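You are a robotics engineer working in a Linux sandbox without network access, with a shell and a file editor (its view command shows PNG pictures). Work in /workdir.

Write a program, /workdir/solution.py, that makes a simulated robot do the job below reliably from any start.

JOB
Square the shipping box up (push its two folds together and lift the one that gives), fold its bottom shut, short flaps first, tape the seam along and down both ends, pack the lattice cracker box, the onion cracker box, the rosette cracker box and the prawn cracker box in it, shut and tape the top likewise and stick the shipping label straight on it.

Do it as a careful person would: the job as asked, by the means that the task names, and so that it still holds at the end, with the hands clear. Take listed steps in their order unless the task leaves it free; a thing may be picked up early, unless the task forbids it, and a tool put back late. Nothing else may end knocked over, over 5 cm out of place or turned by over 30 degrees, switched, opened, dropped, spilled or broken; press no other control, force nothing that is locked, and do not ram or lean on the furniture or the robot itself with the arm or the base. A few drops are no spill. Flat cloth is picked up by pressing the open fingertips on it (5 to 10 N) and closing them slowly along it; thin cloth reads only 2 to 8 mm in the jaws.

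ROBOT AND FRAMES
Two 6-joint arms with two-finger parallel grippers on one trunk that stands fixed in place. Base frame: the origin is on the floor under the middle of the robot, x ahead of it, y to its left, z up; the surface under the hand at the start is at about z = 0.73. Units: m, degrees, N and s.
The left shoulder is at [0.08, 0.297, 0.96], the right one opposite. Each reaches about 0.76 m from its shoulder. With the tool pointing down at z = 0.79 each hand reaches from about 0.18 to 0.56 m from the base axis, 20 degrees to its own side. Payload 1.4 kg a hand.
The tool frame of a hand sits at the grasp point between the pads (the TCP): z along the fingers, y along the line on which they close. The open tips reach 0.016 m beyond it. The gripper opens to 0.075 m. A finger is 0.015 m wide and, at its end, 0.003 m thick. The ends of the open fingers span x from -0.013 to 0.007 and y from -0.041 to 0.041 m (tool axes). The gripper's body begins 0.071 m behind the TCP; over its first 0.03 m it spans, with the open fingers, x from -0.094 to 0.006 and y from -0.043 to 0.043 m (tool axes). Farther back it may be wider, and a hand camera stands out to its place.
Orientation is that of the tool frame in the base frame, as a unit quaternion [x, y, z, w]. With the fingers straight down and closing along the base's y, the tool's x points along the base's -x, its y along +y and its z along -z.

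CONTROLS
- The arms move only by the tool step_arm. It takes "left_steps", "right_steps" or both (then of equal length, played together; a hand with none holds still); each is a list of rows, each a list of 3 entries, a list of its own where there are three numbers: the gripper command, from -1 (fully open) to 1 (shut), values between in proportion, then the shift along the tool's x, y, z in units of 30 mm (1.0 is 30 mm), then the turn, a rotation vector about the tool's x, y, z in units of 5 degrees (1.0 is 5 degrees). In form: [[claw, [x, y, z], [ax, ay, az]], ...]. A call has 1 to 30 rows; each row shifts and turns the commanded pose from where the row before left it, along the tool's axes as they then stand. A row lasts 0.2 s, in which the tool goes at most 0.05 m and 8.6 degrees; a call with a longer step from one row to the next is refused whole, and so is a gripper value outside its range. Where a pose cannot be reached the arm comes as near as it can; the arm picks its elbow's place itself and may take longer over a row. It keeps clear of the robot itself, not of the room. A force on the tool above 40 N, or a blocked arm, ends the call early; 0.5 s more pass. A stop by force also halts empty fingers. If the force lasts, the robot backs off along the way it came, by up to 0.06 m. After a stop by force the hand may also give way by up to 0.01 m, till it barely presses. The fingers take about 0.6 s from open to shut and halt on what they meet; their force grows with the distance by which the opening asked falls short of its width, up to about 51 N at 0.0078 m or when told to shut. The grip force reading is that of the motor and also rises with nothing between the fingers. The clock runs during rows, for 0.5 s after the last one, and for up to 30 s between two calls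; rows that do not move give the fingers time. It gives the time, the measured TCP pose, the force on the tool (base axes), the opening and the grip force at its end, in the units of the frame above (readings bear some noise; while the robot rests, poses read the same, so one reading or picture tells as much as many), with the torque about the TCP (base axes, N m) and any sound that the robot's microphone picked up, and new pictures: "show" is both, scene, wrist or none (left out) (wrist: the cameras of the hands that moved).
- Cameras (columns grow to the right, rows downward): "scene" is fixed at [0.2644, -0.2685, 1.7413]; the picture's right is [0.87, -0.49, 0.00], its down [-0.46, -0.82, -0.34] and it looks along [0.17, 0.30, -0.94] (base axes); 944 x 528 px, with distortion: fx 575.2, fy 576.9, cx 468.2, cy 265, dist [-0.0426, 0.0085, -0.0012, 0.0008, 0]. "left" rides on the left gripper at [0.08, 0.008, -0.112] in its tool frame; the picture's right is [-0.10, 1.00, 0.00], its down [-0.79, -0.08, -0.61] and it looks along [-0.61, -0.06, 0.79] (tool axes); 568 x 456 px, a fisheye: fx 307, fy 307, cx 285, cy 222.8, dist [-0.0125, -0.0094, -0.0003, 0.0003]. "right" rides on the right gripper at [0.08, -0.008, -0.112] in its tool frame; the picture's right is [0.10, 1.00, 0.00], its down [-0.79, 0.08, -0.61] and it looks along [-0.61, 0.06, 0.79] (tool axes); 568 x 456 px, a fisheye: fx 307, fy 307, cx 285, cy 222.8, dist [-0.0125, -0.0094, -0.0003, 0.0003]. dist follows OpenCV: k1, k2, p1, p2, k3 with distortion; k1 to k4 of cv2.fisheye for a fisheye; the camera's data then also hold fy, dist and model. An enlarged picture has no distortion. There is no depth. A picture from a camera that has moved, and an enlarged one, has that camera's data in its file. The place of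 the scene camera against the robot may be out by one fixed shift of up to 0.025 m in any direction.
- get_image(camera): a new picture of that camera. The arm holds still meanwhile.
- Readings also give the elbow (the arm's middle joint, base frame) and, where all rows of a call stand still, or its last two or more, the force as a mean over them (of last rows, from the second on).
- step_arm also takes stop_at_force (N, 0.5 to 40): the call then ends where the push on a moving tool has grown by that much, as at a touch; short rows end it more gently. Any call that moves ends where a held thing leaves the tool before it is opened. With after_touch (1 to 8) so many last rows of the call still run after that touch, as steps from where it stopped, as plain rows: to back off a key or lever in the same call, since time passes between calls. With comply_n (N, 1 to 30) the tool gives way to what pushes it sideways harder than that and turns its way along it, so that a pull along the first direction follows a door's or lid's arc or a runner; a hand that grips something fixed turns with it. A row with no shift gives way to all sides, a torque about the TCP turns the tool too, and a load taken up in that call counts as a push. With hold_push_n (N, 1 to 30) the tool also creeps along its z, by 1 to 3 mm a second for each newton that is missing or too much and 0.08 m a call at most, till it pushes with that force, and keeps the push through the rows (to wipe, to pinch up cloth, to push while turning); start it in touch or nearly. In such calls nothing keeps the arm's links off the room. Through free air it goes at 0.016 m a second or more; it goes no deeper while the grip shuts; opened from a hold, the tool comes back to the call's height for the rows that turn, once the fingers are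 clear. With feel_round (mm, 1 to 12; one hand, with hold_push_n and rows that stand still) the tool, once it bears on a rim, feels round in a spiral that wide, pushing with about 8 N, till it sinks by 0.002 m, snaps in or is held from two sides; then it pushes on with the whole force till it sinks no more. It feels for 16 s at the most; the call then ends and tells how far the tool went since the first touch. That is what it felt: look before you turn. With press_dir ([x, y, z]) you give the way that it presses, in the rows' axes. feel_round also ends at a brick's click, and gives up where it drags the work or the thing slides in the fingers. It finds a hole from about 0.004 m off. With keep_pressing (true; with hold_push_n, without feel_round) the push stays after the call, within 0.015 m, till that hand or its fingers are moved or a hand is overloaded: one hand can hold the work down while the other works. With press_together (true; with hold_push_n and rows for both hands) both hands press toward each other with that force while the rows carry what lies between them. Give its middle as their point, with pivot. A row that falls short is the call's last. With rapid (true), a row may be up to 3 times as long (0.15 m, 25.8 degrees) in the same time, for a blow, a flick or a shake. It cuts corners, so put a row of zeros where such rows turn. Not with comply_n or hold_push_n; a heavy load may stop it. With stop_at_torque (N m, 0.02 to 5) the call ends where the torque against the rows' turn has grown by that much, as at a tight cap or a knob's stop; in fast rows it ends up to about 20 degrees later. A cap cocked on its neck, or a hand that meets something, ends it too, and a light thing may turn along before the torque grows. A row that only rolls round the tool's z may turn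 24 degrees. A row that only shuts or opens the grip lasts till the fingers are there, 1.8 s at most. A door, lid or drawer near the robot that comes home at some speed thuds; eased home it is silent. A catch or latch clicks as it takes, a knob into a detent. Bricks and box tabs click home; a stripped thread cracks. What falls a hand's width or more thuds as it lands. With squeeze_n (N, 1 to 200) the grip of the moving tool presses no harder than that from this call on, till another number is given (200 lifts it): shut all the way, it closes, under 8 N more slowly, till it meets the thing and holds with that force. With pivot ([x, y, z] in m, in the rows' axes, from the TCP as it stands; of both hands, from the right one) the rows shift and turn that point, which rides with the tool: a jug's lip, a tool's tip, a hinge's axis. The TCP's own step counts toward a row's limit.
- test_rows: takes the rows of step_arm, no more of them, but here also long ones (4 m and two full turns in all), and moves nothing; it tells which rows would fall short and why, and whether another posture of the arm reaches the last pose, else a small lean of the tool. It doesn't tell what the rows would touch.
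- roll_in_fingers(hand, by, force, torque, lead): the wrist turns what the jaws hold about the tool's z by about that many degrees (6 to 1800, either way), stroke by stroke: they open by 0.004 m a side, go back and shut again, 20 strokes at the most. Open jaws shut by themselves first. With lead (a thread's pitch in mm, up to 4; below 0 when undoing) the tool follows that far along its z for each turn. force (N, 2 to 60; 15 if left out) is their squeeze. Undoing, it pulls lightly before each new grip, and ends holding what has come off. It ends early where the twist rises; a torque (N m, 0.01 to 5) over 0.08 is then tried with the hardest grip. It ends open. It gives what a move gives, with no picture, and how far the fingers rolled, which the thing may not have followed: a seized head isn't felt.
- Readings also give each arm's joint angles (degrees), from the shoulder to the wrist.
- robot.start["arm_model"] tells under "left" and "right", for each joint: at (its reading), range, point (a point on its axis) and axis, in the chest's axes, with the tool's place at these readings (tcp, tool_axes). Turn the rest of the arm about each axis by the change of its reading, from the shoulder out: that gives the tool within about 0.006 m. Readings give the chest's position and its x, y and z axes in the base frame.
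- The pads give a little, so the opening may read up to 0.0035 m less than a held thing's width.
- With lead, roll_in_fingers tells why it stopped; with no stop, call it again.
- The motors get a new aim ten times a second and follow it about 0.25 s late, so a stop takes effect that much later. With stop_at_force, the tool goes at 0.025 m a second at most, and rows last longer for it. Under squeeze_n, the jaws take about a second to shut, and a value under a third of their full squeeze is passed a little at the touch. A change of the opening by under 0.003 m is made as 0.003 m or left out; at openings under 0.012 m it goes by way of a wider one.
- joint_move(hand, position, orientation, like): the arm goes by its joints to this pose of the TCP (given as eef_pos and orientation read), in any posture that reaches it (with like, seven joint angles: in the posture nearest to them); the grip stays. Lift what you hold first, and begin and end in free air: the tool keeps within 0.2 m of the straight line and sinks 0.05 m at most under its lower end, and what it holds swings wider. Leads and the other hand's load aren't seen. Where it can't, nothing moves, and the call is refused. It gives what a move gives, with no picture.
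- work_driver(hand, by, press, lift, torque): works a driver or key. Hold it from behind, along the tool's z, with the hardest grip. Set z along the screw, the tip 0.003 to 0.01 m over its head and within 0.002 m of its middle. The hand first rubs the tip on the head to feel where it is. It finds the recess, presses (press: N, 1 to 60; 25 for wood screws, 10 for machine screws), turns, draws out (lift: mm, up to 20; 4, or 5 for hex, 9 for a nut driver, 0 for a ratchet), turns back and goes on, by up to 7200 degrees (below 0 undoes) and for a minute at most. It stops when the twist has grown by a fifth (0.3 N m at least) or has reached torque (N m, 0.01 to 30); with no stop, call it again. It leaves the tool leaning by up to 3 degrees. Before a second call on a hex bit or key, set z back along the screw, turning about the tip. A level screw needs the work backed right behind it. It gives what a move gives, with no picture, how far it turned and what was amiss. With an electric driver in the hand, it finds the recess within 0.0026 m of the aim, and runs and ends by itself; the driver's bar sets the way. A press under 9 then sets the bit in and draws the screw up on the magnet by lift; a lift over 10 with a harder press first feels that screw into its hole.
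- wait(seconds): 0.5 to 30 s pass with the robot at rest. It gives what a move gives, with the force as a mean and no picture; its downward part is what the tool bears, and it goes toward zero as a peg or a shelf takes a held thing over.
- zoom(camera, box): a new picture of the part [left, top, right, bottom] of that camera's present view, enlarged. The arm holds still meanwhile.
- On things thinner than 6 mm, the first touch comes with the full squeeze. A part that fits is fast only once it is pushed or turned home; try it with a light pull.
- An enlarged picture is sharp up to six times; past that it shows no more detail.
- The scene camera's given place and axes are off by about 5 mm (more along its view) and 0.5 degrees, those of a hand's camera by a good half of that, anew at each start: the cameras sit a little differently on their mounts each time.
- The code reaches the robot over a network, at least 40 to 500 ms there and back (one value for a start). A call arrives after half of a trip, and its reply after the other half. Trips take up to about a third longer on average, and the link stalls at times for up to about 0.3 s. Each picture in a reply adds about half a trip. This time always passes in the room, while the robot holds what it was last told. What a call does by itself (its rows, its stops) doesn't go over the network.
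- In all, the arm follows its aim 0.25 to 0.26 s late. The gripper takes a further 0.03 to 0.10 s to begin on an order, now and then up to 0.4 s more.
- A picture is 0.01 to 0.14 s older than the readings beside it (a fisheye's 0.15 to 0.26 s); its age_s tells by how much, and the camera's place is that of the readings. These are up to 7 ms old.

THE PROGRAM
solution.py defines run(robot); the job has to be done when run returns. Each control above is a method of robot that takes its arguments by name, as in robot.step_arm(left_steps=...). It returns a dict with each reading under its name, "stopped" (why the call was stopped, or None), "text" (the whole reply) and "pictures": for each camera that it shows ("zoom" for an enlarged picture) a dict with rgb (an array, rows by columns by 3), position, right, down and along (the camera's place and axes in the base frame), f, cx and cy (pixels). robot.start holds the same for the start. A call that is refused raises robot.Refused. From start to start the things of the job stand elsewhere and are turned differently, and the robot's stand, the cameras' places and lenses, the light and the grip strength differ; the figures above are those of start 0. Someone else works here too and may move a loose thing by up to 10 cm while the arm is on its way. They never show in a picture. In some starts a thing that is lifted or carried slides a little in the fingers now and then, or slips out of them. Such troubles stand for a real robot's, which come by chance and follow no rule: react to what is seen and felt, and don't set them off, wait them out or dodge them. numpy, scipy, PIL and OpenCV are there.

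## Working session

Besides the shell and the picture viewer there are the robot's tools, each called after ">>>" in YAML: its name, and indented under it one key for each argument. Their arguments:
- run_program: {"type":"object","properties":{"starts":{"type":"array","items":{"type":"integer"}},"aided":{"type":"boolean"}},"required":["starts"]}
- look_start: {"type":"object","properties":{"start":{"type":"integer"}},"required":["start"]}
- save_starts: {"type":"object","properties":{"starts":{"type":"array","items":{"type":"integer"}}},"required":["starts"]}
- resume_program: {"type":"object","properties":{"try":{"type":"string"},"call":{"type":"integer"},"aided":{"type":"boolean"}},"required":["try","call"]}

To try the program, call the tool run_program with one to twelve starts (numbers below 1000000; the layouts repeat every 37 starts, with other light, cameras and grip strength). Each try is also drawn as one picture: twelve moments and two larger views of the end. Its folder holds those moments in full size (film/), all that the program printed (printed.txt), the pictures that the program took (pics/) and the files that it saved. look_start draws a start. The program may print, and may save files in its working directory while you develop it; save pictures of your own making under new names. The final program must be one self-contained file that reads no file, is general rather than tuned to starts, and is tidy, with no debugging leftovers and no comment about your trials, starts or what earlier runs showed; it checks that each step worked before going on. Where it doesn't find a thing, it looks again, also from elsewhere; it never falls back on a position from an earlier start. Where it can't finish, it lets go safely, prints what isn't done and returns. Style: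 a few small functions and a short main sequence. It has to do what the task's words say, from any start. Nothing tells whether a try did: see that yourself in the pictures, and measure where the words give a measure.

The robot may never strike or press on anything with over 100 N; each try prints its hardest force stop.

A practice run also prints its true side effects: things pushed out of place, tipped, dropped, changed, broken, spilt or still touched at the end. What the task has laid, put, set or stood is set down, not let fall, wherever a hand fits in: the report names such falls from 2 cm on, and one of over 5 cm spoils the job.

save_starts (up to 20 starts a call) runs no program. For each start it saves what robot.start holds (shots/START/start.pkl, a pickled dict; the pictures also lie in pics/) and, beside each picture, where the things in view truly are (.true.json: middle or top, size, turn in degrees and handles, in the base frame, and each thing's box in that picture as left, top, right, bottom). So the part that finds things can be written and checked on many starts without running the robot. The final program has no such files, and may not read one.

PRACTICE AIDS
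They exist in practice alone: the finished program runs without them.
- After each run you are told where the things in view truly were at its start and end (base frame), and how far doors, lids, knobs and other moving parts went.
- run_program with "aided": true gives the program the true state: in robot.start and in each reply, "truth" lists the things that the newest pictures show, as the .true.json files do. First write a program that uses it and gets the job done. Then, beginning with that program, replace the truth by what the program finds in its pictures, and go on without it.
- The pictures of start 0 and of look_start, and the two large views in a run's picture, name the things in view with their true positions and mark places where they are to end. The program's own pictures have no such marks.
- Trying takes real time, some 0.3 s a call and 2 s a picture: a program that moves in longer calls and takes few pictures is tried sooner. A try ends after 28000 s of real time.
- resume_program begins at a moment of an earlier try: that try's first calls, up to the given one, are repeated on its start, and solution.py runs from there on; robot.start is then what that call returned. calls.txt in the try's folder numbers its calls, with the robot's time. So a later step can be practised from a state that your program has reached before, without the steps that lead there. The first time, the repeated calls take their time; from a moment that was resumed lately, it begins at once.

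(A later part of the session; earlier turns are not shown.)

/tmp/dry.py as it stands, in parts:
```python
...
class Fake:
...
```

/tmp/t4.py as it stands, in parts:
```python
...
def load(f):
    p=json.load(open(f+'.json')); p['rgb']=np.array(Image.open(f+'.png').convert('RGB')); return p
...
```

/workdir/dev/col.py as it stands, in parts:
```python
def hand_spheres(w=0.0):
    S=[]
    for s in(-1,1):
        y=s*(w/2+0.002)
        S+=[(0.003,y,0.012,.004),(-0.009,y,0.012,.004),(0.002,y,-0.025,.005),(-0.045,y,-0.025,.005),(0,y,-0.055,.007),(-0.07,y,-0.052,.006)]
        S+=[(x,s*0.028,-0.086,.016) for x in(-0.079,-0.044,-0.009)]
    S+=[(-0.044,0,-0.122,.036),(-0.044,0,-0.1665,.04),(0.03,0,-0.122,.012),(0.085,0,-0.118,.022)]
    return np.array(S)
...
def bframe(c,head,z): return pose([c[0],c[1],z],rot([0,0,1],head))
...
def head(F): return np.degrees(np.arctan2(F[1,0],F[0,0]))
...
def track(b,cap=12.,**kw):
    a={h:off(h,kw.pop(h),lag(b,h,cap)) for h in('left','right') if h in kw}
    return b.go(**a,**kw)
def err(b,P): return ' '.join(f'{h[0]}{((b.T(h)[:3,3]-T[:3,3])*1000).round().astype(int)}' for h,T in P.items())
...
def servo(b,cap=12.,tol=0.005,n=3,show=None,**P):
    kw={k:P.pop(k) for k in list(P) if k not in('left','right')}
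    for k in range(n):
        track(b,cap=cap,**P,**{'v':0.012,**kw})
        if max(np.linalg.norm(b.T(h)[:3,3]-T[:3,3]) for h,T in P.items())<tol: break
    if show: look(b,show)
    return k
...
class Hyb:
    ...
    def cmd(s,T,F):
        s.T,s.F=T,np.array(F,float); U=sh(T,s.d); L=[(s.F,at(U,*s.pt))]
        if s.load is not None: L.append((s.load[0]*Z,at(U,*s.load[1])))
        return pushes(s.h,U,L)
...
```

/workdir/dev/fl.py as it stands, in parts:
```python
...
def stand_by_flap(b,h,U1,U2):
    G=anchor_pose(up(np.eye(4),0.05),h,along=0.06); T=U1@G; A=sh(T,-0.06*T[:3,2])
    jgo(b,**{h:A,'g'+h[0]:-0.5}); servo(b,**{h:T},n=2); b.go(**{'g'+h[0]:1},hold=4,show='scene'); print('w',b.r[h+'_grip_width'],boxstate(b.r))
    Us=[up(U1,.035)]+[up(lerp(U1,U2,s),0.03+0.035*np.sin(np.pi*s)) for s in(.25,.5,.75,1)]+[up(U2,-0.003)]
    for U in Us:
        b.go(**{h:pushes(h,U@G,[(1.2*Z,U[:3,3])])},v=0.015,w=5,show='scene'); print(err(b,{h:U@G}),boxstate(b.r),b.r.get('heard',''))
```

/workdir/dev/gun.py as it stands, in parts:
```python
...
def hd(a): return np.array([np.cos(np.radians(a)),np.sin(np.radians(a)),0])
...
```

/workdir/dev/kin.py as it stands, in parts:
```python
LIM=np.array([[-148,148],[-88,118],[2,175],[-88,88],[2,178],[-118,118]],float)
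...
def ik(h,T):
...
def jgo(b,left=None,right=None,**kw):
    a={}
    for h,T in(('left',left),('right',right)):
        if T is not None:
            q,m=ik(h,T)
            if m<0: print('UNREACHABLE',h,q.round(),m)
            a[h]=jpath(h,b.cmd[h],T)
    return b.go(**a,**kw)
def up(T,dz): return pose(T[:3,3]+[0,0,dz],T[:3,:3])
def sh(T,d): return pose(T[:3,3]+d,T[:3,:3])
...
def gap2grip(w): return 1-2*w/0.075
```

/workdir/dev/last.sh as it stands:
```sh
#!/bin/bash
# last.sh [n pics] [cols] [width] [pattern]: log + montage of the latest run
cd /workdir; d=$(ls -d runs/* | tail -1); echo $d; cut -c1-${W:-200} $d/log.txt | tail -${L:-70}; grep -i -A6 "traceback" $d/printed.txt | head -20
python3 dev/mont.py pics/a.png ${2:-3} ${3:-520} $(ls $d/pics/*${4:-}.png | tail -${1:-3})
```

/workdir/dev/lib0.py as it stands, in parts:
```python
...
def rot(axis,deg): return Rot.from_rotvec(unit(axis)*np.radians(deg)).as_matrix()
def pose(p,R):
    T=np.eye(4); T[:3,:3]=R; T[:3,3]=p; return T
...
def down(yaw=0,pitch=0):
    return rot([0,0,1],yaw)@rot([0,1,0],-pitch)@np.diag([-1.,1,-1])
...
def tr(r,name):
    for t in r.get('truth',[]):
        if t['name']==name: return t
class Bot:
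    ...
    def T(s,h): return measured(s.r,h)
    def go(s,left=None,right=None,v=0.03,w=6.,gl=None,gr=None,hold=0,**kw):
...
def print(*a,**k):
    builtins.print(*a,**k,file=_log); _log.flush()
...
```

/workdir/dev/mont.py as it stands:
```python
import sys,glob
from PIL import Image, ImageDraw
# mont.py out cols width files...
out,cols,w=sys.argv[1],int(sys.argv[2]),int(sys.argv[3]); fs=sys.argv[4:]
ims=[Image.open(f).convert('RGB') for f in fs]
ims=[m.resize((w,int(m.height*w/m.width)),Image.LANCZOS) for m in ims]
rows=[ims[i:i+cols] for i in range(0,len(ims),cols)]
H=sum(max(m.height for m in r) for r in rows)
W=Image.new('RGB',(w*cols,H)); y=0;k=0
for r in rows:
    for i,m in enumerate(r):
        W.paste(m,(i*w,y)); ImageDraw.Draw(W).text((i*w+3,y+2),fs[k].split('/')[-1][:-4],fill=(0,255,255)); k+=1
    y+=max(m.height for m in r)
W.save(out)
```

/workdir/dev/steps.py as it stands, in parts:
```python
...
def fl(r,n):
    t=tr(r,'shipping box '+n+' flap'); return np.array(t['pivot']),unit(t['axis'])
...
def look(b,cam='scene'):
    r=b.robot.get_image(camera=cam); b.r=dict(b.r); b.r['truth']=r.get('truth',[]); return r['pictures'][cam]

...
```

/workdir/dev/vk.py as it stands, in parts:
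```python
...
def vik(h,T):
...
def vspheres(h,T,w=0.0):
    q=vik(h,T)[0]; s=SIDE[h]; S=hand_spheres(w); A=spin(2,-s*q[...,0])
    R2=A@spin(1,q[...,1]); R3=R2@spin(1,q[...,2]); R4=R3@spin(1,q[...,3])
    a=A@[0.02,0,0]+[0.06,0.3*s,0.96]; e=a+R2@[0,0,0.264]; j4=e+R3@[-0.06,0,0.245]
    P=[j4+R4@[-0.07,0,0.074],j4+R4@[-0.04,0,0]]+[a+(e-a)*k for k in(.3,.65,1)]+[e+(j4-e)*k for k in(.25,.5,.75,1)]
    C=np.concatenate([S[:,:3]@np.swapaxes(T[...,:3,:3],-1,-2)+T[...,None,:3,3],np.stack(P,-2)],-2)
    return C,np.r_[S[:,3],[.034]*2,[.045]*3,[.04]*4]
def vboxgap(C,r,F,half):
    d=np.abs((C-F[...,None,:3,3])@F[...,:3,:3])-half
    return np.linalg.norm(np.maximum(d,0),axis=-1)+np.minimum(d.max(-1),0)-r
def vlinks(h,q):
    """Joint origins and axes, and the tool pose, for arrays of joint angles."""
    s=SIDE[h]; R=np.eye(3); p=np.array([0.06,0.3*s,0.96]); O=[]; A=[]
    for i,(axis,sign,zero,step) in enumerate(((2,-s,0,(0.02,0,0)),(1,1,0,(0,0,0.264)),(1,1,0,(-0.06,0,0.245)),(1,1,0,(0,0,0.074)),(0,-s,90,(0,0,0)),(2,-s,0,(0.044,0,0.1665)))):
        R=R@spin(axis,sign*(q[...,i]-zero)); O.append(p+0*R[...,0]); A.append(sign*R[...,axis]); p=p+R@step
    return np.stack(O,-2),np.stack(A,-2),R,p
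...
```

>>> resume_program:
  try: "062_start25"
  call: 201
  aided: true

```text
start 25: the program ran to its end; ended at 420 s after 23 calls; force stops 0; side effects: none; picture: runs/068_start25/film.png
truly, at the start (base frame, m): shipping box middle [0.487, -0.078, 0.732], turned -96.0 degrees; lattice cracker box middle [0.438, 0.198, 0.749], turned -59.0 degrees; shipping box inside top [0.443, -0.074, 0.813], turned -96.0 degrees; onion cracker box middle [0.428, 0.38, 0.749], turned -116.0 degrees; rosette cracker box middle [0.608, 0.143, 0.749], turned 148.0 degrees; prawn cracker box middle [0.547, 0.274, 0.749], turned -74.0 degrees; shipping label middle [0.665, 0.283, 0.805], turned -54.0 degrees; shipping box left bottom flap middle [0.403, -0.04, 0.738], turned to 0.0 degrees (shut 90.0, open 0.0); shipping box front bottom flap middle [0.396, -0.069, 0.732], turned to 0.0 degrees (shut 90.0, open 0.0); shipping box back bottom flap middle [0.381, -0.229, 0.741], turned to 0.0 degrees (shut 90.0, open 0.0); shipping box left wall middle [0.49, -0.048, 0.738], turned to 2.0 degrees (shut 90.0, open 0.0); shipping box back wall middle [0.472, -0.238, 0.741], turned to 178.0 degrees (shut 90.0, open 0.0); label feeder middle [0.686, 0.298, 0.767], turned -54.0 degrees; shipping box left top flap middle [0.577, -0.057, 0.738], turned to 0.0 degrees (shut 90.0, open 0.0); shipping box front top flap middle [0.578, -0.087, 0.732], turned to 0.0 degrees (shut 90.0, open 0.0); shipping box back top flap middle [0.562, -0.247, 0.741], turned to 0.0 degrees (shut 90.0, open 0.0)
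truly, at the end (base frame, m): shipping box middle [0.45, -0.15, 0.843], turned 63.0 degrees; lattice cracker box middle [0.438, 0.198, 0.749], turned -59.0 degrees; onion cracker box middle [0.428, 0.38, 0.749], turned -116.0 degrees; rosette cracker box middle [0.612, 0.147, 0.749], turned 149.0 degrees; prawn cracker box middle [0.547, 0.274, 0.749], turned -74.0 degrees; shipping label middle [0.665, 0.283, 0.805], turned -54.0 degrees; shipping box back wall middle [0.524, -0.004, 0.844], turned to 92.4 degrees (shut 90.0, open 0.0); shipping box back top flap middle [0.442, 0.038, 0.844], turned to -0.6 degrees (shut 90.0, open 0.0); shipping box front bottom flap middle [0.513, -0.136, 0.845], turned to 90.2 degrees (shut 90.0, open 0.0); shipping box back bottom flap middle [0.551, -0.063, 0.842], turned to 89.7 degrees (shut 90.0, open 0.0); shipping box front top flap middle [0.369, -0.108, 0.843], turned to 1.3 degrees (shut 90.0, open 0.0); shipping box left bottom flap middle [0.525, -0.102, 0.915], turned to 91.6 degrees (shut 90.0, open 0.0); shipping box left wall middle [0.485, -0.081, 0.955], turned to 87.6 degrees (shut 90.0, open 0.0); shipping box left top flap middle [0.407, -0.041, 0.956], turned to -0.8 degrees (shut 90.0, open 0.0); shipping box right bottom flap middle [0.53, -0.094, 0.772], turned to 91.3 degrees (shut 90.0, open 0.0); shipping box right wall middle [0.489, -0.073, 0.732], turned to 87.6 degrees (shut 90.0, open 0.0)
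truly, parts that move: shipping box left bottom flap turns from 90 (shut) to 0 (open) degrees: 0 at the start, 0 to 91.6 on the way, 91.6 at the end; shipping box front bottom flap turns from 90 (shut) to 0 (open) degrees: 0 at the start, 0 to 90.3 on the way, 90.2 at the end; shipping box back bottom flap turns from 90 (shut) to 0 (open) degrees: 0 at the start, 0 to 89.8 on the way, 89.7 at the end; shipping box left wall turns from 90 (shut) to 0 (open) degrees: 2 at the start, 2 to 87.6 on the way, 87.6 at the end; shipping box back wall turns from 90 (shut) to 0 (open) degrees: 178 at the start, 92.4 to 178 on the way, 92.4 at the end; shipping box left top flap turns from 90 (shut) to 0 (open) degrees: 0 at the start, -1 to 0 on the way, -0.8 at the end; shipping box front top flap turns from 90 (shut) to 0 (open) degrees: 0 at the start, 0 to 1.4 on the way, 1.3 at the end; shipping box back top flap turns from 90 (shut) to 0 (open) degrees: 0 at the start, -0.6 to 0 on the way, -0.6 at the end
```

```bash
cd /workdir; W=250 dev/last.sh 3 3 620 zoom | sed 's/array//g; s/\. *\([],]\)/\1/g; s/  */ /g'
```

```text
runs/068_start25
left 4 (64, 280)
right 20 (64, 0)
UNREACHABLE left [ 15. 60. 88. -17. 7. -122] -4.078358678365149
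 clamp left [ 16. 57. 91. -17. 9. -117] 1
 clamp left [ 15. 60. 88. -17. 7. -122] -4
0 [([-6, -7, -9]), ([-1, 3, 4])] [([-0, -1, -0]), ([-1, -1, -1])] box [0.455, -0.215, 0.861] yaw -36.0 tilt 90 [-0.81, 0.59, 0.0]
0 [([ -7, -11, -9]), ([-1, 7, 7])] [([-0, -2, -2]), ([-0, -2, -2])] box [0.453, -0.209, 0.88] yaw -37.0 tilt 97 [-0.8, 0.61, 0.0]
1 [([ -3, -9, -20]), ([4, 9, 3])] [([ 1, -1, -3]), ([ 0, -2, -2])] box [0.463, -0.205, 0.895] yaw -36.0 tilt 101 [-0.81, 0.59, 0.04]
2 [([ 1, -8, -0]), ([-3, 7, -5])] [([ 1, -0, -2]), ([-0, -1, -1])] box [0.459, -0.21, 0.891] yaw -39.0 tilt 91 [-0.75, 0.61, 0.28]
3 [([ 3, -12, 11]), ([-11, 5, -11])] [([-0, -1, 1]), ([-2, 0, 2])] box [0.461, -0.209, 0.898] yaw -39.0 tilt 88 [-0.66, 0.53, 0.52]
4 [([ 1, -9, 1]), ([-0, 8, 4])] [([ 0, -1, 0]), ([-1, -1, 0])] box [0.486, -0.2, 0.915] yaw -35.0 tilt 94 [-0.64, 0.45, 0.62]
5 [([ -1, -10, -14]), ([ 3, 9, 10])] [([ 1, -1, -3]), ([-1, -2, -2])] box [0.503, -0.19, 0.931] yaw -35.0 tilt 101 [-0.57, 0.4, 0.71]
6 [([ -1, -10, -17]), ([1, 8, 6])] [([ 2, -1, -5]), ([-1, -2, -2])] box [0.448, -0.163, 0.888] yaw 174.0 tilt 99 [0.55, -0.06, 0.83]
7 [([-3, -8, 23]), ([3, 8, 1])] [([ 0, 0, -1]), ([-1, -2, -1])] box [0.465, -0.15, 0.852] yaw 147.0 tilt 86 [0.35, -0.23, 0.91]
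8 [([ 0, -9, 41]), ([-3, 9, -1])] [([-2, -0, 5]), ([-2, -2, -0])] box [0.464, -0.154, 0.853] yaw 145.0 tilt 88 [0.31, -0.21, 0.93]
8 [([ 1, -10, 40]), ([ 2, 9, -12])] [([-4, -1, 11]), ([-2, -1, 0])] box [0.463, -0.154, 0.852] yaw 145.0 tilt 88 [0.31, -0.22, 0.93]
8 [([ 2, -2, -22]), ([ 3, 2, -9])] [([-1, -0, 3]), ([-1, -0, 1])] box [0.45, -0.15, 0.843] yaw 63.0 tilt 88 [-0.02, -0.04, 1.0]
box [0.45, -0.15, 0.843] yaw 63.0 tilt 88 wall 87.6 bot(l,r,f,b) [91.6, 91.3, 90.2, 89.7] top [-0.8, None, 1.3, -0.6]
```

View /workdir/pics/a.png

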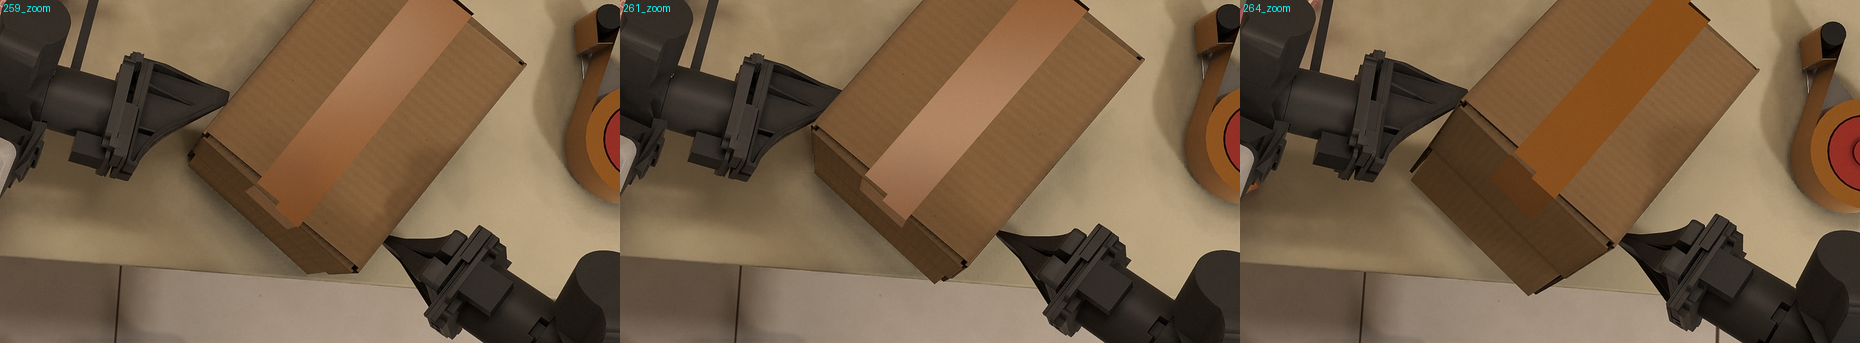

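```bash
cd /workdir
cat > dev/e34.py <<'E'
def run(robot):
    b=Bot(robot,'068_start25')
    jgo(b,left=pose([0.3,0.25,1.0],down(-20,40))); b.go(right=sh(b.cmd['right'],[-0.02,-0.04,0.06]))
    M1=bframe((0.487,-0.077),-27,0.844)
    stand_by_flap(b,'right',M1@pose([0,0,0],rot([0,1,0],-90)),bframe((0.47,-0.05),-80,0.786))
E
dev/mk.sh dev/lib0.py dev/kin.py dev/gun.py dev/steps.py dev/col.py dev/vk.py dev/tp.py dev/fl.py dev/e34.py; tail -1 runs/068_start25/calls.txt; cat > /tmp/d2.py <<'E'
import sys; res=sys.argv[1]
exec(open('/tmp/dry.py').read())
run(Fake(res,float(sys.argv[2]) if len(sys.argv)>2 else 1e9))
E
python3 /tmp/d2.py 068_start25 | cut -c1-200 | grep -v nan
```

```text
224 419.5 s step_arm
```

>>> resume_program:
  try: "068_start25"
  call: 224
  aided: true

```text
start 25: the program ran to its end; ended at 452 s after 13 calls; force stops 0; side effects: none; picture: runs/069_start25/film.png
truly, at the start (base frame, m): shipping box middle [0.487, -0.078, 0.732], turned -96.0 degrees; lattice cracker box middle [0.438, 0.198, 0.749], turned -59.0 degrees; shipping box inside top [0.443, -0.074, 0.813], turned -96.0 degrees; onion cracker box middle [0.428, 0.38, 0.749], turned -116.0 degrees; rosette cracker box middle [0.608, 0.143, 0.749], turned 148.0 degrees; prawn cracker box middle [0.547, 0.274, 0.749], turned -74.0 degrees; shipping label middle [0.665, 0.283, 0.805], turned -54.0 degrees; shipping box left bottom flap middle [0.403, -0.04, 0.738], turned to 0.0 degrees (shut 90.0, open 0.0); shipping box front bottom flap middle [0.396, -0.069, 0.732], turned to 0.0 degrees (shut 90.0, open 0.0); shipping box back bottom flap middle [0.381, -0.229, 0.741], turned to 0.0 degrees (shut 90.0, open 0.0); shipping box left wall middle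 [0.49, -0.048, 0.738], turned to 2.0 degrees (shut 90.0, open 0.0); shipping box back wall middle [0.472, -0.238, 0.741], turned to 178.0 degrees (shut 90.0, open 0.0); label feeder middle [0.686, 0.298, 0.767], turned -54.0 degrees; shipping box left top flap middle [0.577, -0.057, 0.738], turned to 0.0 degrees (shut 90.0, open 0.0); shipping box front top flap middle [0.578, -0.087, 0.732], turned to 0.0 degrees (shut 90.0, open 0.0); shipping box back top flap middle [0.562, -0.247, 0.741], turned to 0.0 degrees (shut 90.0, open 0.0)
truly, at the end (base frame, m): shipping box middle [0.438, -0.084, 0.843], turned 58.0 degrees; lattice cracker box middle [0.438, 0.198, 0.749], turned -59.0 degrees; shipping box inside top [0.519, -0.038, 0.847], turned 58.0 degrees; onion cracker box middle [0.428, 0.38, 0.749], turned -116.0 degrees; rosette cracker box middle [0.612, 0.147, 0.749], turned 149.0 degrees; prawn cracker box middle [0.547, 0.274, 0.749], turned -74.0 degrees; shipping label middle [0.665, 0.283, 0.805], turned -54.0 degrees; shipping box front top flap middle [0.36, -0.036, 0.843], turned to 0.4 degrees (shut 90.0, open 0.0); shipping box front bottom flap middle [0.502, -0.076, 0.845], turned to 90.2 degrees (shut 90.0, open 0.0); shipping box left wall middle [0.478, -0.018, 0.955], turned to 87.6 degrees (shut 90.0, open 0.0); shipping box left bottom flap middle [0.518, -0.043, 0.915], turned to 89.9 degrees (shut 90.0, open 0.0); shipping box left top flap middle [0.404, 0.028, 0.956], turned to -0.8 degrees (shut 90.0, open 0.0); shipping box back bottom flap middle [0.546, -0.006, 0.842], turned to 89.7 degrees (shut 90.0, open 0.0); shipping box back wall middle [0.524, 0.055, 0.844], turned to 92.4 degrees (shut 90.0, open 0.0); shipping box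 right top flap middle [0.409, 0.035, 0.733], turned to 1.2 degrees (shut 90.0, open 0.0); shipping box back top flap middle [0.445, 0.102, 0.844], turned to 1.4 degrees (shut 90.0, open 0.0)
truly, parts that move: shipping box left bottom flap turns from 90 (shut) to 0 (open) degrees: 0 at the start, 0 to 91.6 on the way, 89.9 at the end; shipping box front bottom flap turns from 90 (shut) to 0 (open) degrees: 0 at the start, 0 to 90.3 on the way, 90.2 at the end; shipping box back bottom flap turns from 90 (shut) to 0 (open) degrees: 0 at the start, 0 to 89.8 on the way, 89.7 at the end; shipping box left wall turns from 90 (shut) to 0 (open) degrees: 2 at the start, 2 to 87.6 on the way, 87.6 at the end; shipping box back wall turns from 90 (shut) to 0 (open) degrees: 178 at the start, 92.4 to 178 on the way, 92.4 at the end; shipping box left top flap turns from 90 (shut) to 0 (open) degrees: 0 at the start, -1 to 0 on the way, -0.8 at the end; shipping box front top flap turns from 90 (shut) to 0 (open) degrees: 0 at the start, 0 to 1.3 on the way, 0.4 at the end; shipping box back top flap turns from 90 (shut) to 0 (open) degrees: 0 at the start, -0.6 to 1.4 on the way, 1.4 at the end
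```

```bash
cd /workdir; W=150 dev/last.sh 7 4 470
```

```text
runs/069_start25
w 0.0 box [0.438, -0.084, 0.843] yaw 58.0 tilt 88 wall 87.6 bot(l,r,f,b) [89.9, None, 90.2, 89.7] top [-0.8, 1.2, 0.4, 1.4]
r[ 1  0 -1] box [0.438, -0.084, 0.843] yaw 58.0 tilt 88 wall 87.6 bot(l,r,f,b) [89.9, None, 90.2, 89.7] top [-0.8, 1.2, 0.4, 1.4] 
r[3 1 0] box [0.438, -0.084, 0.843] yaw 58.0 tilt 88 wall 87.6 bot(l,r,f,b) [89.9, None, 90.2, 89.7] top [-0.8, 1.2, 0.4, 1.4] 
r[ 3  1 -2] box [0.438, -0.084, 0.843] yaw 58.0 tilt 88 wall 87.6 bot(l,r,f,b) [89.9, None, 90.2, 89.7] top [-0.8, 1.2, 0.4, 1.4] 
r[1 1 4] box [0.438, -0.084, 0.843] yaw 58.0 tilt 88 wall 87.6 bot(l,r,f,b) [89.9, None, 90.2, 89.7] top [-0.8, 1.2, 0.4, 1.4] 
r[4 3 8] box [0.438, -0.084, 0.843] yaw 58.0 tilt 88 wall 87.6 bot(l,r,f,b) [89.9, None, 90.2, 89.7] top [-0.8, 1.2, 0.4, 1.4] 
r[6 2 7] box [0.438, -0.084, 0.843] yaw 58.0 tilt 88 wall 87.6 bot(l,r,f,b) [89.9, None, 90.2, 89.7] top [-0.8, 1.2, 0.4, 1.4] 
```

View /workdir/pics/a.png

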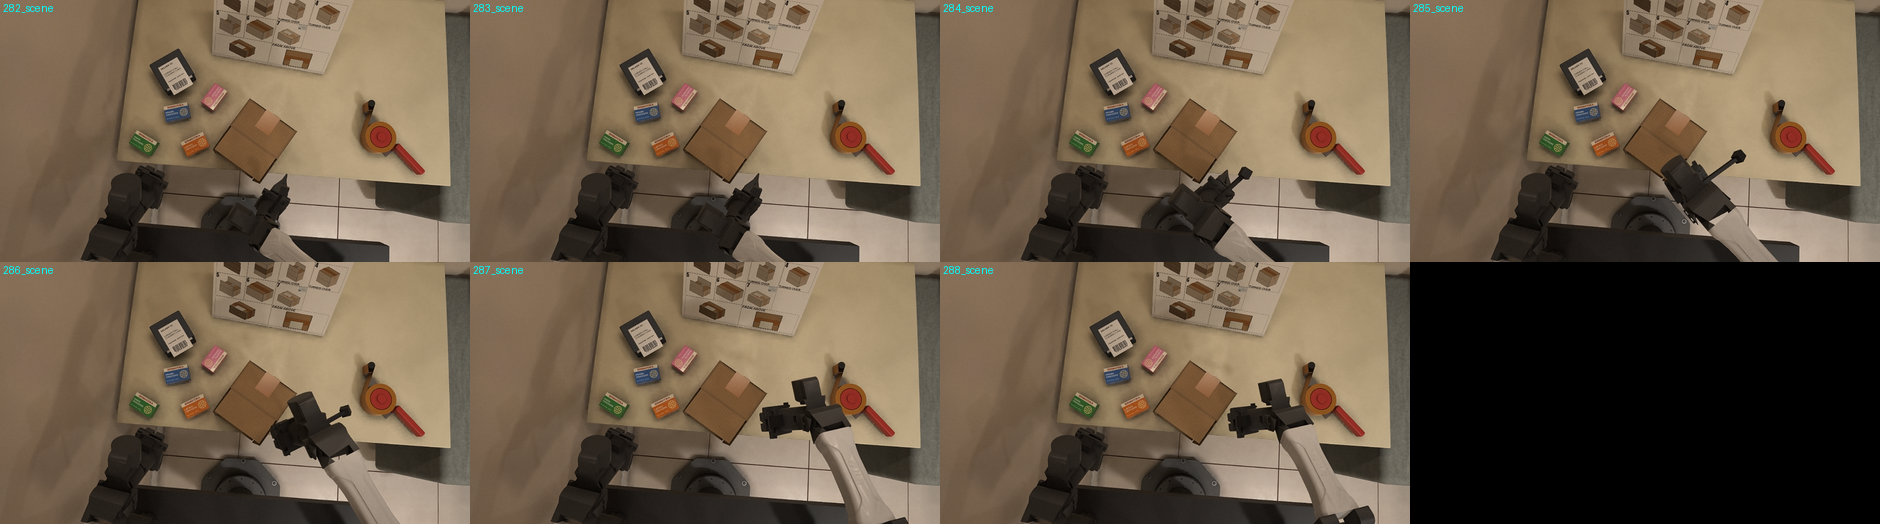

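```bash
cd /workdir; cat > dev/pl.py <<'E'
def vfk(h,q):
    R,p=vlinks(h,q)[2:]; T=np.zeros(q.shape[:-1]+(4,4)); T[...,:3,:3]=R; T[...,:3,3]=p; T[...,3,3]=1; return T
TRUNK=[(pose([0.0,0,0.89],np.eye(3)),np.array([0.13,0.2,0.03]))]
def clearance(h,T,obs,w=0.075,other=None,held=None):
    """Least distance of the arm (and of the spheres it holds) from the table, the obstacles and the other arm."""
    C,r=vspheres(h,T,w)
    if held is not None:
        C=np.concatenate([C,held[:,:3]@np.swapaxes(T[...,:3,:3],-1,-2)+T[...,None,:3,3]],-2); r=np.r_[r,held[:,3]]
    g=C[...,2]-r-0.73
    for F,half in obs: g=np.minimum(g,vboxgap(C,r,F,half))
    if other is not None: g=np.minimum(g,(np.linalg.norm(C[...,None,:]-other[0],axis=-1)-other[1]).min(-1)-r-0.02)
    return g.min(-1)
RNG=np.random.default_rng(0)
def route(h,A,B,obs,w=0.075,other=None,held=None,want=0.035):
    qa,qb=vik(h,A)[0],vik(h,B)[0]; s=np.linspace(0,1,13)[1:,None]
    ends=clearance(h,np.array([A,B]),obs,w,other,held)
    def score(V):
        N=np.concatenate([np.broadcast_to(qa,V[:,:1].shape),V,np.broadcast_to(qb,V[:,:1].shape)],1)
        Q=(N[:,:-1,None]*(1-s)+N[:,1:,None]*s).reshape(len(V),-1,6); T=vfk(h,Q); P=T[...,:3,3]
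        need=np.minimum(want,np.minimum(ends[0]-0.003+0.3*np.linalg.norm(P-A[:3,3],axis=-1),ends[1]-0.003+0.3*np.linalg.norm(P-B[:3,3],axis=-1)))
        lack=np.maximum(need-clearance(h,T,obs,w,other,held),0).max(1)
        return lack*100+np.linalg.norm(np.diff(P,axis=1),axis=-1).sum(1)+np.abs(np.diff(N,axis=1)).max(-1).sum(1)/400,lack,T
    V=np.array([[qa+(qb-qa)/3,qa+(qb-qa)*2/3]]); cost,lack,T=score(V)
    for sd in(30,30,15,15,8) if lack[0]>0 else ():
        V=np.clip(V[[cost.argmin()]]+RNG.normal(size=(80,2,6))*sd*[0.6,0.7,0.7,1,1,1]*(np.arange(80)>0)[:,None,None],LIM[:,0]+[6,6,34,6,8,6],LIM[:,1]-[6,6,6,6,8,6]); cost,lack,T=score(V)
    i=cost.argmin()
    if lack[i]>0.003: print('route lacks',h,lack[i].round(3),ends.round(3))
    return list(T[i,2::3])
def transit(b,h,T,obs,held=None,**kw):
    o='left' if h=='right' else 'right'
    return b.go(**{h:route(h,b.cmd[h],T,obs+TRUNK,other=vspheres(o,b.T(o),0.075),held=held)},**kw)
def clutter(r,skip=()):
    o=[]
    for t in r.get('truth',[]):
        if ('cracker' in t['name'] or 'feeder' in t['name']) and t['name'] not in skip: o.append((bframe(t['centre'],t['yaw'],t['centre'][2]),np.array(t['size'])/2))
    return o
def solid(U): return [(U@pose([0,0,0.04],np.eye(3)),np.array([0.113,0.083,0.094]))]
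E
sed -i "s/    jgo(b,\*\*{h:A,'g'+h\[0\]:-0.5}); servo/    transit(b,h,A,solid(U1)+clutter(b.r),**{'g'+h[0]:-0.5}); servo/" dev/fl.py
cat > dev/e34.py <<'E'
def run(robot):
    b=Bot(robot,'068_start25'); U=bframe((0.487,-0.077),-27,0.844)@pose([0,0,0],rot([0,1,0],-90))
    transit(b,'left',pose([0.3,0.25,1.0],down(-20,40)),solid(U)+clutter(b.r))
    stand_by_flap(b,'right',U,bframe((0.47,-0.05),-80,0.786))
E
cat > dev/mk7.sh <<'E'
#!/bin/bash
cd /workdir; dev/mk.sh dev/lib0.py dev/kin.py dev/gun.py dev/steps.py dev/col.py dev/vk.py dev/pl.py dev/tp.py dev/fl.py "$@"
E
chmod +x dev/mk7.sh; dev/mk7.sh dev/e34.py; time python3 /tmp/d2.py 068_start25 | cut -c1-200 | grep -v nan
```

```text
LOW {'right': 6} 109 ['transit:616', 'stand_by_flap:696'] {'right': array([ 68.,  17., 105.,  62., 130., -80.])}
real	0m1.104s
user	0m1.079s
sys	0m0.202s
```

>>> resume_program:
  try: "068_start25"
  call: 224
  aided: true

```text
start 25: the program ran to its end; ended at 451 s after 12 calls; force stops 0; side effects: order carton front top is still touched; picture: runs/070_start25/film.png
truly, at the start (base frame, m): shipping box middle [0.487, -0.078, 0.732], turned -96.0 degrees; lattice cracker box middle [0.438, 0.198, 0.749], turned -59.0 degrees; shipping box inside top [0.443, -0.074, 0.813], turned -96.0 degrees; onion cracker box middle [0.428, 0.38, 0.749], turned -116.0 degrees; rosette cracker box middle [0.608, 0.143, 0.749], turned 148.0 degrees; prawn cracker box middle [0.547, 0.274, 0.749], turned -74.0 degrees; shipping label middle [0.665, 0.283, 0.805], turned -54.0 degrees; shipping box left bottom flap middle [0.403, -0.04, 0.738], turned to 0.0 degrees (shut 90.0, open 0.0); shipping box front bottom flap middle [0.396, -0.069, 0.732], turned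 to 0.0 degrees (shut 90.0, open 0.0); shipping box back bottom flap middle [0.381, -0.229, 0.741], turned to 0.0 degrees (shut 90.0, open 0.0); shipping box left wall middle [0.49, -0.048, 0.738], turned to 2.0 degrees (shut 90.0, open 0.0); shipping box back wall middle [0.472, -0.238, 0.741], turned to 178.0 degrees (shut 90.0, open 0.0); label feeder middle [0.686, 0.298, 0.767], turned -54.0 degrees; shipping box left top flap middle [0.577, -0.057, 0.738], turned to 0.0 degrees (shut 90.0, open 0.0); shipping box front top flap middle [0.578, -0.087, 0.732], turned to 0.0 degrees (shut 90.0, open 0.0); shipping box back top flap middle [0.562, -0.247, 0.741], turned to 0.0 degrees (shut 90.0, open 0.0)
truly, at the end (base frame, m): shipping box middle [0.396, -0.063, 0.788], turned 101.0 degrees; lattice cracker box middle [0.438, 0.198, 0.749], turned -59.0 degrees; shipping box inside top [0.477, -0.05, 0.744], turned 101.0 degrees; onion cracker box middle [0.428, 0.38, 0.749], turned -116.0 degrees; rosette cracker box middle [0.612, 0.147, 0.749], turned 149.0 degrees; prawn cracker box middle [0.547, 0.274, 0.749], turned -74.0 degrees; shipping label middle [0.665, 0.283, 0.805], turned -54.0 degrees; shipping box front top flap middle [0.392, -0.059, 0.879], turned to -2.8 degrees (shut 90.0, open 0.0); shipping box left top flap middle [0.495, -0.15, 0.882], turned to -0.8 degrees (shut 90.0, open 0.0); shipping box left wall middle [0.497, -0.154, 0.794], turned to 87.6 degrees (shut 90.0, open 0.0); shipping box back top flap middle [0.554, -0.021, 0.88], turned to -0.6 degrees (shut 90.0, open 0.0); shipping box front bottom flap middle [0.437, -0.058, 0.738], turned to 90.2 degrees (shut 90.0, open 0.0); shipping box left bottom flap middle [0.489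, -0.117, 0.745], turned to 89.9 degrees (shut 90.0, open 0.0); shipping box right top flap middle [0.453, 0.069, 0.87], turned to 0.7 degrees (shut 90.0, open 0.0); shipping box back wall middle [0.556, -0.026, 0.789], turned to 92.4 degrees (shut 90.0, open 0.0); shipping box back bottom flap middle [0.517, -0.036, 0.738], turned to 89.6 degrees (shut 90.0, open 0.0)
truly, parts that move: shipping box left bottom flap turns from 90 (shut) to 0 (open) degrees: 0 at the start, 0 to 91.6 on the way, 89.9 at the end; shipping box front bottom flap turns from 90 (shut) to 0 (open) degrees: 0 at the start, 0 to 90.2 on the way, 90.2 at the end; shipping box back bottom flap turns from 90 (shut) to 0 (open) degrees: 0 at the start, 0 to 89.7 on the way, 89.6 at the end; shipping box left wall turns from 90 (shut) to 0 (open) degrees: 2 at the start, 2 to 87.6 on the way, 87.6 at the end; shipping box back wall turns from 90 (shut) to 0 (open) degrees: 178 at the start, 92.4 to 178 on the way, 92.4 at the end; shipping box left top flap turns from 90 (shut) to 0 (open) degrees: 0 at the start, -0.8 to 0 on the way, -0.8 at the end; shipping box front top flap turns from 90 (shut) to 0 (open) degrees: 0 at the start, -2.8 to 1.3 on the way, -2.8 at the end; shipping box back top flap turns from 90 (shut) to 0 (open) degrees: 0 at the start, -0.6 to 0 on the way, -0.6 at the end
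```

```bash
cd /workdir; W=150 dev/last.sh 7 4 470
```

```text
runs/070_start25
w 0.0025 box [0.453, -0.147, 0.846] yaw 40.0 tilt 88 wall 87.6 bot(l,r,f,b) [89.9, None, 90.2, 89.7] top [-0.8, 0.7, 0.4, -0.6]
r[-1  0 -6] box [0.452, -0.151, 0.872] yaw -68.0 tilt 91 wall 87.6 bot(l,r,f,b) [89.9, None, 90.2, 89.7] top [-0.8, 0.7, 0.4, -0.6] 
r[-3  1 -7] box [0.432, -0.133, 0.864] yaw 122.0 tilt 82 wall 87.6 bot(l,r,f,b) [None, 91.3, 90.2, 89.7] top [-0.8, 0.7, -0.0, -0.6] 
r[-1  0 -7] box [0.414, -0.112, 0.853] yaw 117.0 tilt 80 wall 87.6 bot(l,r,f,b) [89.9, None, 90.2, 89.6] top [-0.8, 0.7, -1.5, -0.6] 
r[-2 -1  0] box [0.399, -0.089, 0.839] yaw 109.0 tilt 82 wall 87.6 bot(l,r,f,b) [89.9, None, 90.2, 89.6] top [-0.8, 0.7, -2.3, -0.6] 
r[0 0 4] box [0.392, -0.072, 0.81] yaw 101.0 tilt 90 wall 87.6 bot(l,r,f,b) [89.9, None, 90.2, 89.6] top [-0.8, 0.7, -2.3, -0.6] 
r[ 2  5 12] box [0.396, -0.063, 0.788] yaw 101.0 tilt 89 wall 87.6 bot(l,r,f,b) [89.9, None, 90.2, 89.6] top [-0.8, 0.7, -2.8, -0.6] 
```

View /workdir/pics/a.png

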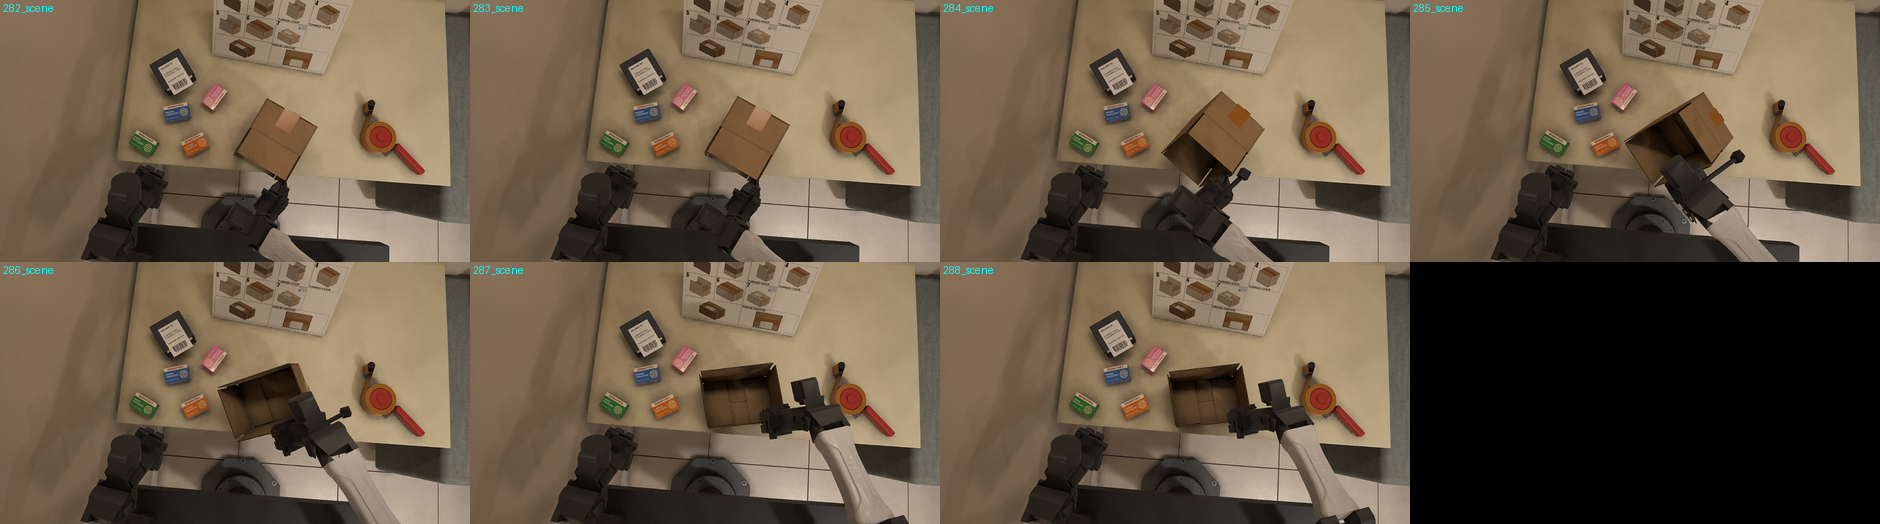

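```bash
cd /workdir
cat > /tmp/hd.py <<'E'
import os,sys; os.chdir('/tmp')
exec(''.join(open('/workdir/dev/'+f).read()+'\n' for f in('lib0.py','kin.py','gun.py','steps.py','col.py','vk.py','pl.py')))
print=builtins.print
def mg(h,T): return round(ik(h,T)[1])
import glob,itertools
def truth(s):
    o={}
    for f in sorted(glob.glob(f'/workdir/shots/{s}/pics/000_*.true.json')):
        for t in json.load(open(f))['things']: o[t['name']]=t
    return list(o.values())
E
cat > /tmp/t13.py <<'E'
exec(open('/tmp/hd.py').read())
P=list(itertools.product((0,180),(32,40,48),(-12,0,12),(-10,0,10)))
G=np.array([pose(rot(Z,f)@[0.018,0,0.003],rot(Z,f+y)@rot([1,0,0],r)@down(0,p)) for f,p,r,y in P]); pen=np.array([(abs(p-40)/8+abs(r)/4+abs(y)/3) for f,p,r,y in P])
bad=0;n=0
for s in range(37):
    tt=truth(s); o=f'{s}:'
    for t in tt:
        if 'cracker' in t['name']:
            K=bframe(t['centre'],t['yaw'],0.749); T=K@G; obs=clutter(dict(truth=tt),[t['name']])
            m=np.minimum(vik('left',T)[1],vik('left',T+np.pad([[0.05]],((2,1),(3,0))))[1]); C,r=vspheres('left',T,0.075)
            g=np.min([vboxgap(C,r,*x).min(-1) for x in obs],0)*1000
            sc=np.minimum(np.minimum(m,10),g)-pen*0.3; i=sc.argmax(); n+=1
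            d=np.array(t['centre'][:2])-[0.06,0.3]
            if min(m[i],g[i])<5: bad+=1; o+=f" [r{np.hypot(*d):.2f} y{(t['yaw']-np.degrees(np.arctan2(d[1],d[0]))+90)%180-90:.0f} m{m[i]:.0f}/{m.max():.0f} g{g[i]:.0f}]"
            else: o+=' ok' if pen[i]<1.5 else ' ok~'
    print(o)
print(bad,n)
E
python3 /tmp/t13.py
```

```text
0: ok ok ok ok~
1: ok ok ok [r0.51 y54 m61/68 g-1]
2: ok ok ok ok
3: ok ok ok ok
4: ok ok ok ok
5: ok ok ok ok
6: ok ok ok~ [r0.68 y14 m-20/-20 g27]
7: ok ok ok ok
8: ok ok ok ok
9: ok ok ok~ [r0.72 y9 m-52/-51 g-23]
10: ok ok ok ok
11: ok ok ok ok
12: ok ok ok ok
13: ok ok ok ok
14: ok ok ok ok
15: ok ok ok ok
16: ok ok ok ok
17: ok ok ok ok
18: [r0.64 y51 m-1/21 g-3] ok ok [r0.66 y-10 m4/5 g29]
19: ok ok ok ok
20: ok ok ok ok
21: ok ok ok~ [r0.62 y51 m13/34 g4]
22: ok ok~ [r0.61 y89 m-26/-26 g32] [r0.67 y-60 m-27/-27 g-23]
23: ok ok ok~ ok~
24: ok ok ok ok
25: ok ok ok ok
26: ok ok~ [r0.44 y28 m67/69 g4] ok
27: ok ok ok ok
28: ok ok [r0.67 y82 m-58/-58 g59] [r0.69 y-34 m-26/-26 g-16]
29: ok ok ok ok
30: ok ok [r0.61 y84 m-16/-4 g-19] ok
31: ok ok ok ok~
32: ok ok ok ok
33: ok ok ok ok
34: ok ok~ [r0.63 y81 m-27/-27 g26] [r0.69 y6 m-31/-31 g-1]
35: ok ok ok~ ok
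36: ok ok~ ok ok~
14 148
```

```bash
cd /workdir; cat > dev/pk.py <<'E'
def shell(U):
    I=np.eye(3)
    return [(U@pose([s*0.1105,0,0.04],I),np.array([0.002,0.08,0.092])) for s in(1,-1)]+[(U@pose([0,s*0.0805,0.04],I),np.array([0.11,0.002,0.094])) for s in(1,-1)]
def slot(U,a,c,z,pitch,lean):
    """tool pose for a cracker whose middle is at a, c, z of the box"""
    return U@pose([a,c,z],rot([1,0,0],lean))@pose([0.018,0,0.003],down(0,pitch))
E
cat > /tmp/t14.py <<'E'
exec(open('/tmp/hd.py').read()); exec(open('/workdir/dev/pk.py').read())
for c0,h0 in(((0.476,-0.045),-79),((0.44,0.0),-80),((0.47,-0.045),-60),((0.47,-0.045),-45),((0.44,-0.1),-80)):
  U=bframe(c0,h0,0.786)
  for p in(35,40,45,50):
    o=f'{c0} {h0} p{p}'
    for c in(0.035,-0.035):
        T=np.array([slot(U,0.05,c,z,p,np.sign(c)*8) for z in(-0.025,0.0,0.04,0.08,0.12,0.16,0.18)]); C,r=vspheres('left',T,0.056)
        g=[vboxgap(C,r,*x) for x in shell(U)]; o+=f' | m{vik("left",T)[1].min():.0f} '+' '.join(f'{x.min()*1000:.0f}({x.min(0).argmin()})' for x in g)
    print(o)
print(np.c_[range(22),hand_spheres(.056)][[0,1,3,6,7,8,18,19,20,21]])
E
python3 /tmp/t14.py
```

```text
(0.476, -0.045) -79 p35 | m-39 7(5) 17(21) 9(9) 45(29) | m-35 7(14) 17(21) 28(22) 9(0)
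(0.476, -0.045) -79 p40 | m-26 14(5) 14(21) 9(9) 43(29) | m-21 14(5) 14(21) 29(22) 9(0)
(0.476, -0.045) -79 p45 | m-4 21(3) 11(21) 9(9) 37(30) | m10 21(3) 11(21) 30(22) 9(0)
(0.476, -0.045) -79 p50 | m16 22(1) 9(21) 9(9) 29(30) | m25 22(10) 9(21) 31(22) 9(0)
(0.44, 0.0) -80 p35 | m16 7(5) 17(21) 9(9) 51(19) | m20 7(14) 17(21) 25(22) 9(0)
(0.44, 0.0) -80 p40 | m28 14(5) 14(21) 9(9) 45(30) | m31 14(14) 14(21) 26(22) 9(0)
(0.44, 0.0) -80 p45 | m36 21(12) 11(21) 9(9) 37(30) | m41 21(12) 11(21) 27(22) 9(0)
(0.44, 0.0) -80 p50 | m44 22(1) 9(21) 7(22) 28(30) | m49 22(1) 9(21) 28(22) 9(0)
(0.47, -0.045) -60 p35 | m-31 7(5) 17(21) 9(9) 51(19) | m-29 7(14) 17(21) 49(22) 9(0)
(0.47, -0.045) -60 p40 | m-16 14(14) 14(21) 9(9) 51(19) | m-1 14(5) 14(21) 50(22) 9(0)
(0.47, -0.045) -60 p45 | m16 21(3) 11(21) 9(9) 45(30) | m21 21(3) 11(21) 51(22) 9(0)
(0.47, -0.045) -60 p50 | m29 22(1) 2(30) 9(9) 38(30) | m33 22(10) 4(30) 51(22) 9(0)
(0.47, -0.045) -45 p35 | m-29 7(5) 17(21) 9(9) 51(19) | m-28 7(14) 17(21) 51(19) 9(0)
(0.47, -0.045) -45 p40 | m-2 14(14) 14(21) 9(9) 51(19) | m0 14(14) 14(21) 51(19) 9(0)
(0.47, -0.045) -45 p45 | m20 21(3) 11(21) 9(9) 52(19) | m21 21(12) 11(21) 52(19) 9(0)
(0.47, -0.045) -45 p50 | m33 22(10) -2(30) 9(9) 52(30) | m34 22(10) -1(30) 53(15) 9(0)
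(0.44, -0.1) -80 p35 | m-46 7(14) 17(21) 9(9) 43(29) | m-42 7(5) 17(21) 34(22) 9(0)
(0.44, -0.1) -80 p40 | m-32 14(14) 14(21) 9(9) 41(29) | m-26 14(14) 14(21) 35(22) 9(0)
(0.44, -0.1) -80 p45 | m-18 21(12) 11(21) 9(9) 37(29) | m1 21(3) 11(21) 36(22) 9(0)
(0.44, -0.1) -80 p50 | m12 22(1) 9(21) 9(9) 30(30) | m21 22(1) 9(21) 38(22) 9(0)
[[ 0.      0.003  -0.03    0.012   0.004 ]
 [ 1.     -0.009  -0.03    0.012   0.004 ]
 [ 3.     -0.045  -0.03   -0.025   0.005 ]
 [ 6.     -0.079  -0.028  -0.086   0.016 ]
 [ 7.     -0.044  -0.028  -0.086   0.016 ]
 [ 8.     -0.009  -0.028  -0.086   0.016 ]
 [18.     -0.044   0.     -0.122   0.036 ]
 [19.     -0.044   0.     -0.1665  0.04  ]
 [20.      0.03    0.     -0.122   0.012 ]
 [21.      0.085   0.     -0.118   0.022 ]]
```

```bash
cd /workdir; cat >> dev/pk.py <<'E'
def upright(b):
    look(b); t=tr(b.r,'shipping box inside'); y=(t['yaw']+150)%180-150
    return bframe(t['top'],y,0.786)
GP=list(itertools.product((0,180),(42,36,48),(0,-12,12),(0,-10,10)))
def pick(b,name,U):
    look(b); t=tr(b.r,name); K=bframe(t['centre'],t['yaw'],0.749); obs=clutter(b.r,[name])+solid(U); h='left'
    T=K@np.array([pose(rot(Z,f)@[0.018,0,0.005],rot(Z,f+y)@rot([1,0,0],r)@down(0,p)) for f,p,r,y in GP]); pen=np.array([(abs(p-42)/8+abs(r)/4+abs(y)/3) for f,p,r,y in GP])
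    C,r=vspheres(h,T,0.075); g=np.min([vboxgap(C,r,*x).min(-1) for x in obs],0)*1000
    i=(np.minimum(np.minimum(vik(h,T)[1],15),g)-pen).argmax(); T=T[i]; print(name,GP[i],g[i].round(),vik(h,T)[1].round())
    transit(b,h,up(T,0.06),obs+clutter(b.r),gl=-1); servo(b,left=up(T,0.05),n=2,show='left'); servo(b,left=T,n=2,tol=0.004)
    b.go(gl=1,hold=4,squeeze_n=15); print('w',b.r['left_grip_width'],err(b,dict(left=T)),tr(b.r,name))
    b.go(left=up(T,0.07),v=0.02,show='wrist')
    return clutter(b.r,[name])
def place(b,U,c,z,obs,name):
    S=lambda z,c=c*0.8,ln=np.sign(c)*8: slot(U,0.052,c,z,47,ln)
    transit(b,'left',S(0.175),obs+solid(U),held=np.array([[0.015,0,-0.01,0.05]])); servo(b,left=S(0.17),n=2,show='left'); look(b)
    for k in np.arange(0.13,z+0.02,-0.04): servo(b,left=S(k),n=1); print('  ',round(k,3),err(b,dict(left=S(k))),b.r['left_contact_force'])
    servo(b,left=S(z+0.012,c),n=2); track(b,left=S(z-0.003,c,np.sign(c)*5),v=0.01,show='both'); print('  down',err(b,dict(left=S(z,c))),b.r['left_contact_force'],b.r['left_grip_width'])
    b.go(gl=gap2grip(0.064),hold=3); servo(b,left=S(z+0.05,c*0.9),n=1); track(b,left=S(0.1)); track(b,left=S(0.17),show='scene')
    t=tr(b.r,name); V=upright(b); print('  box',V[:3,3],head(V),t and (((t['centre']-V[:3,3])@V[:3,:3]).round(3),t['yaw'],t['tilt']),b.r.get('heard',''))
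    return V
E
cat > dev/e35.py <<'E'
def run(robot):
    b=Bot(robot,'070_start25'); b.go(right=up(b.cmd['right'],-0.01)); b.go(gr=-0.6,hold=3); T=b.T('right'); b.go(right=sh(T,-0.06*T[:3,2]))
    U=upright(b); print(U[:3,3],head(U)); transit(b,'right',pose([0.3,-0.4,0.98],down(20,30)),solid(U))
    for n,c,z in(('lattice',0.04,-0.025),('prawn',-0.036,-0.025),('rosette',0.038,0.013),('onion',-0.036,0.013)):
        n+=' cracker box'; obs=pick(b,n,U); U=place(b,U,c,z,obs,n)
    transit(b,'left',pose([0.3,0.25,1.0],down(-20,40)),solid(U),show='scene')
E
sed -i '1i import itertools' dev/pk.py; dev/mk7.sh dev/pk.py dev/e35.py; tail -1 runs/070_start25/calls.txt
```

```text
236 450.7 s step_arm
```

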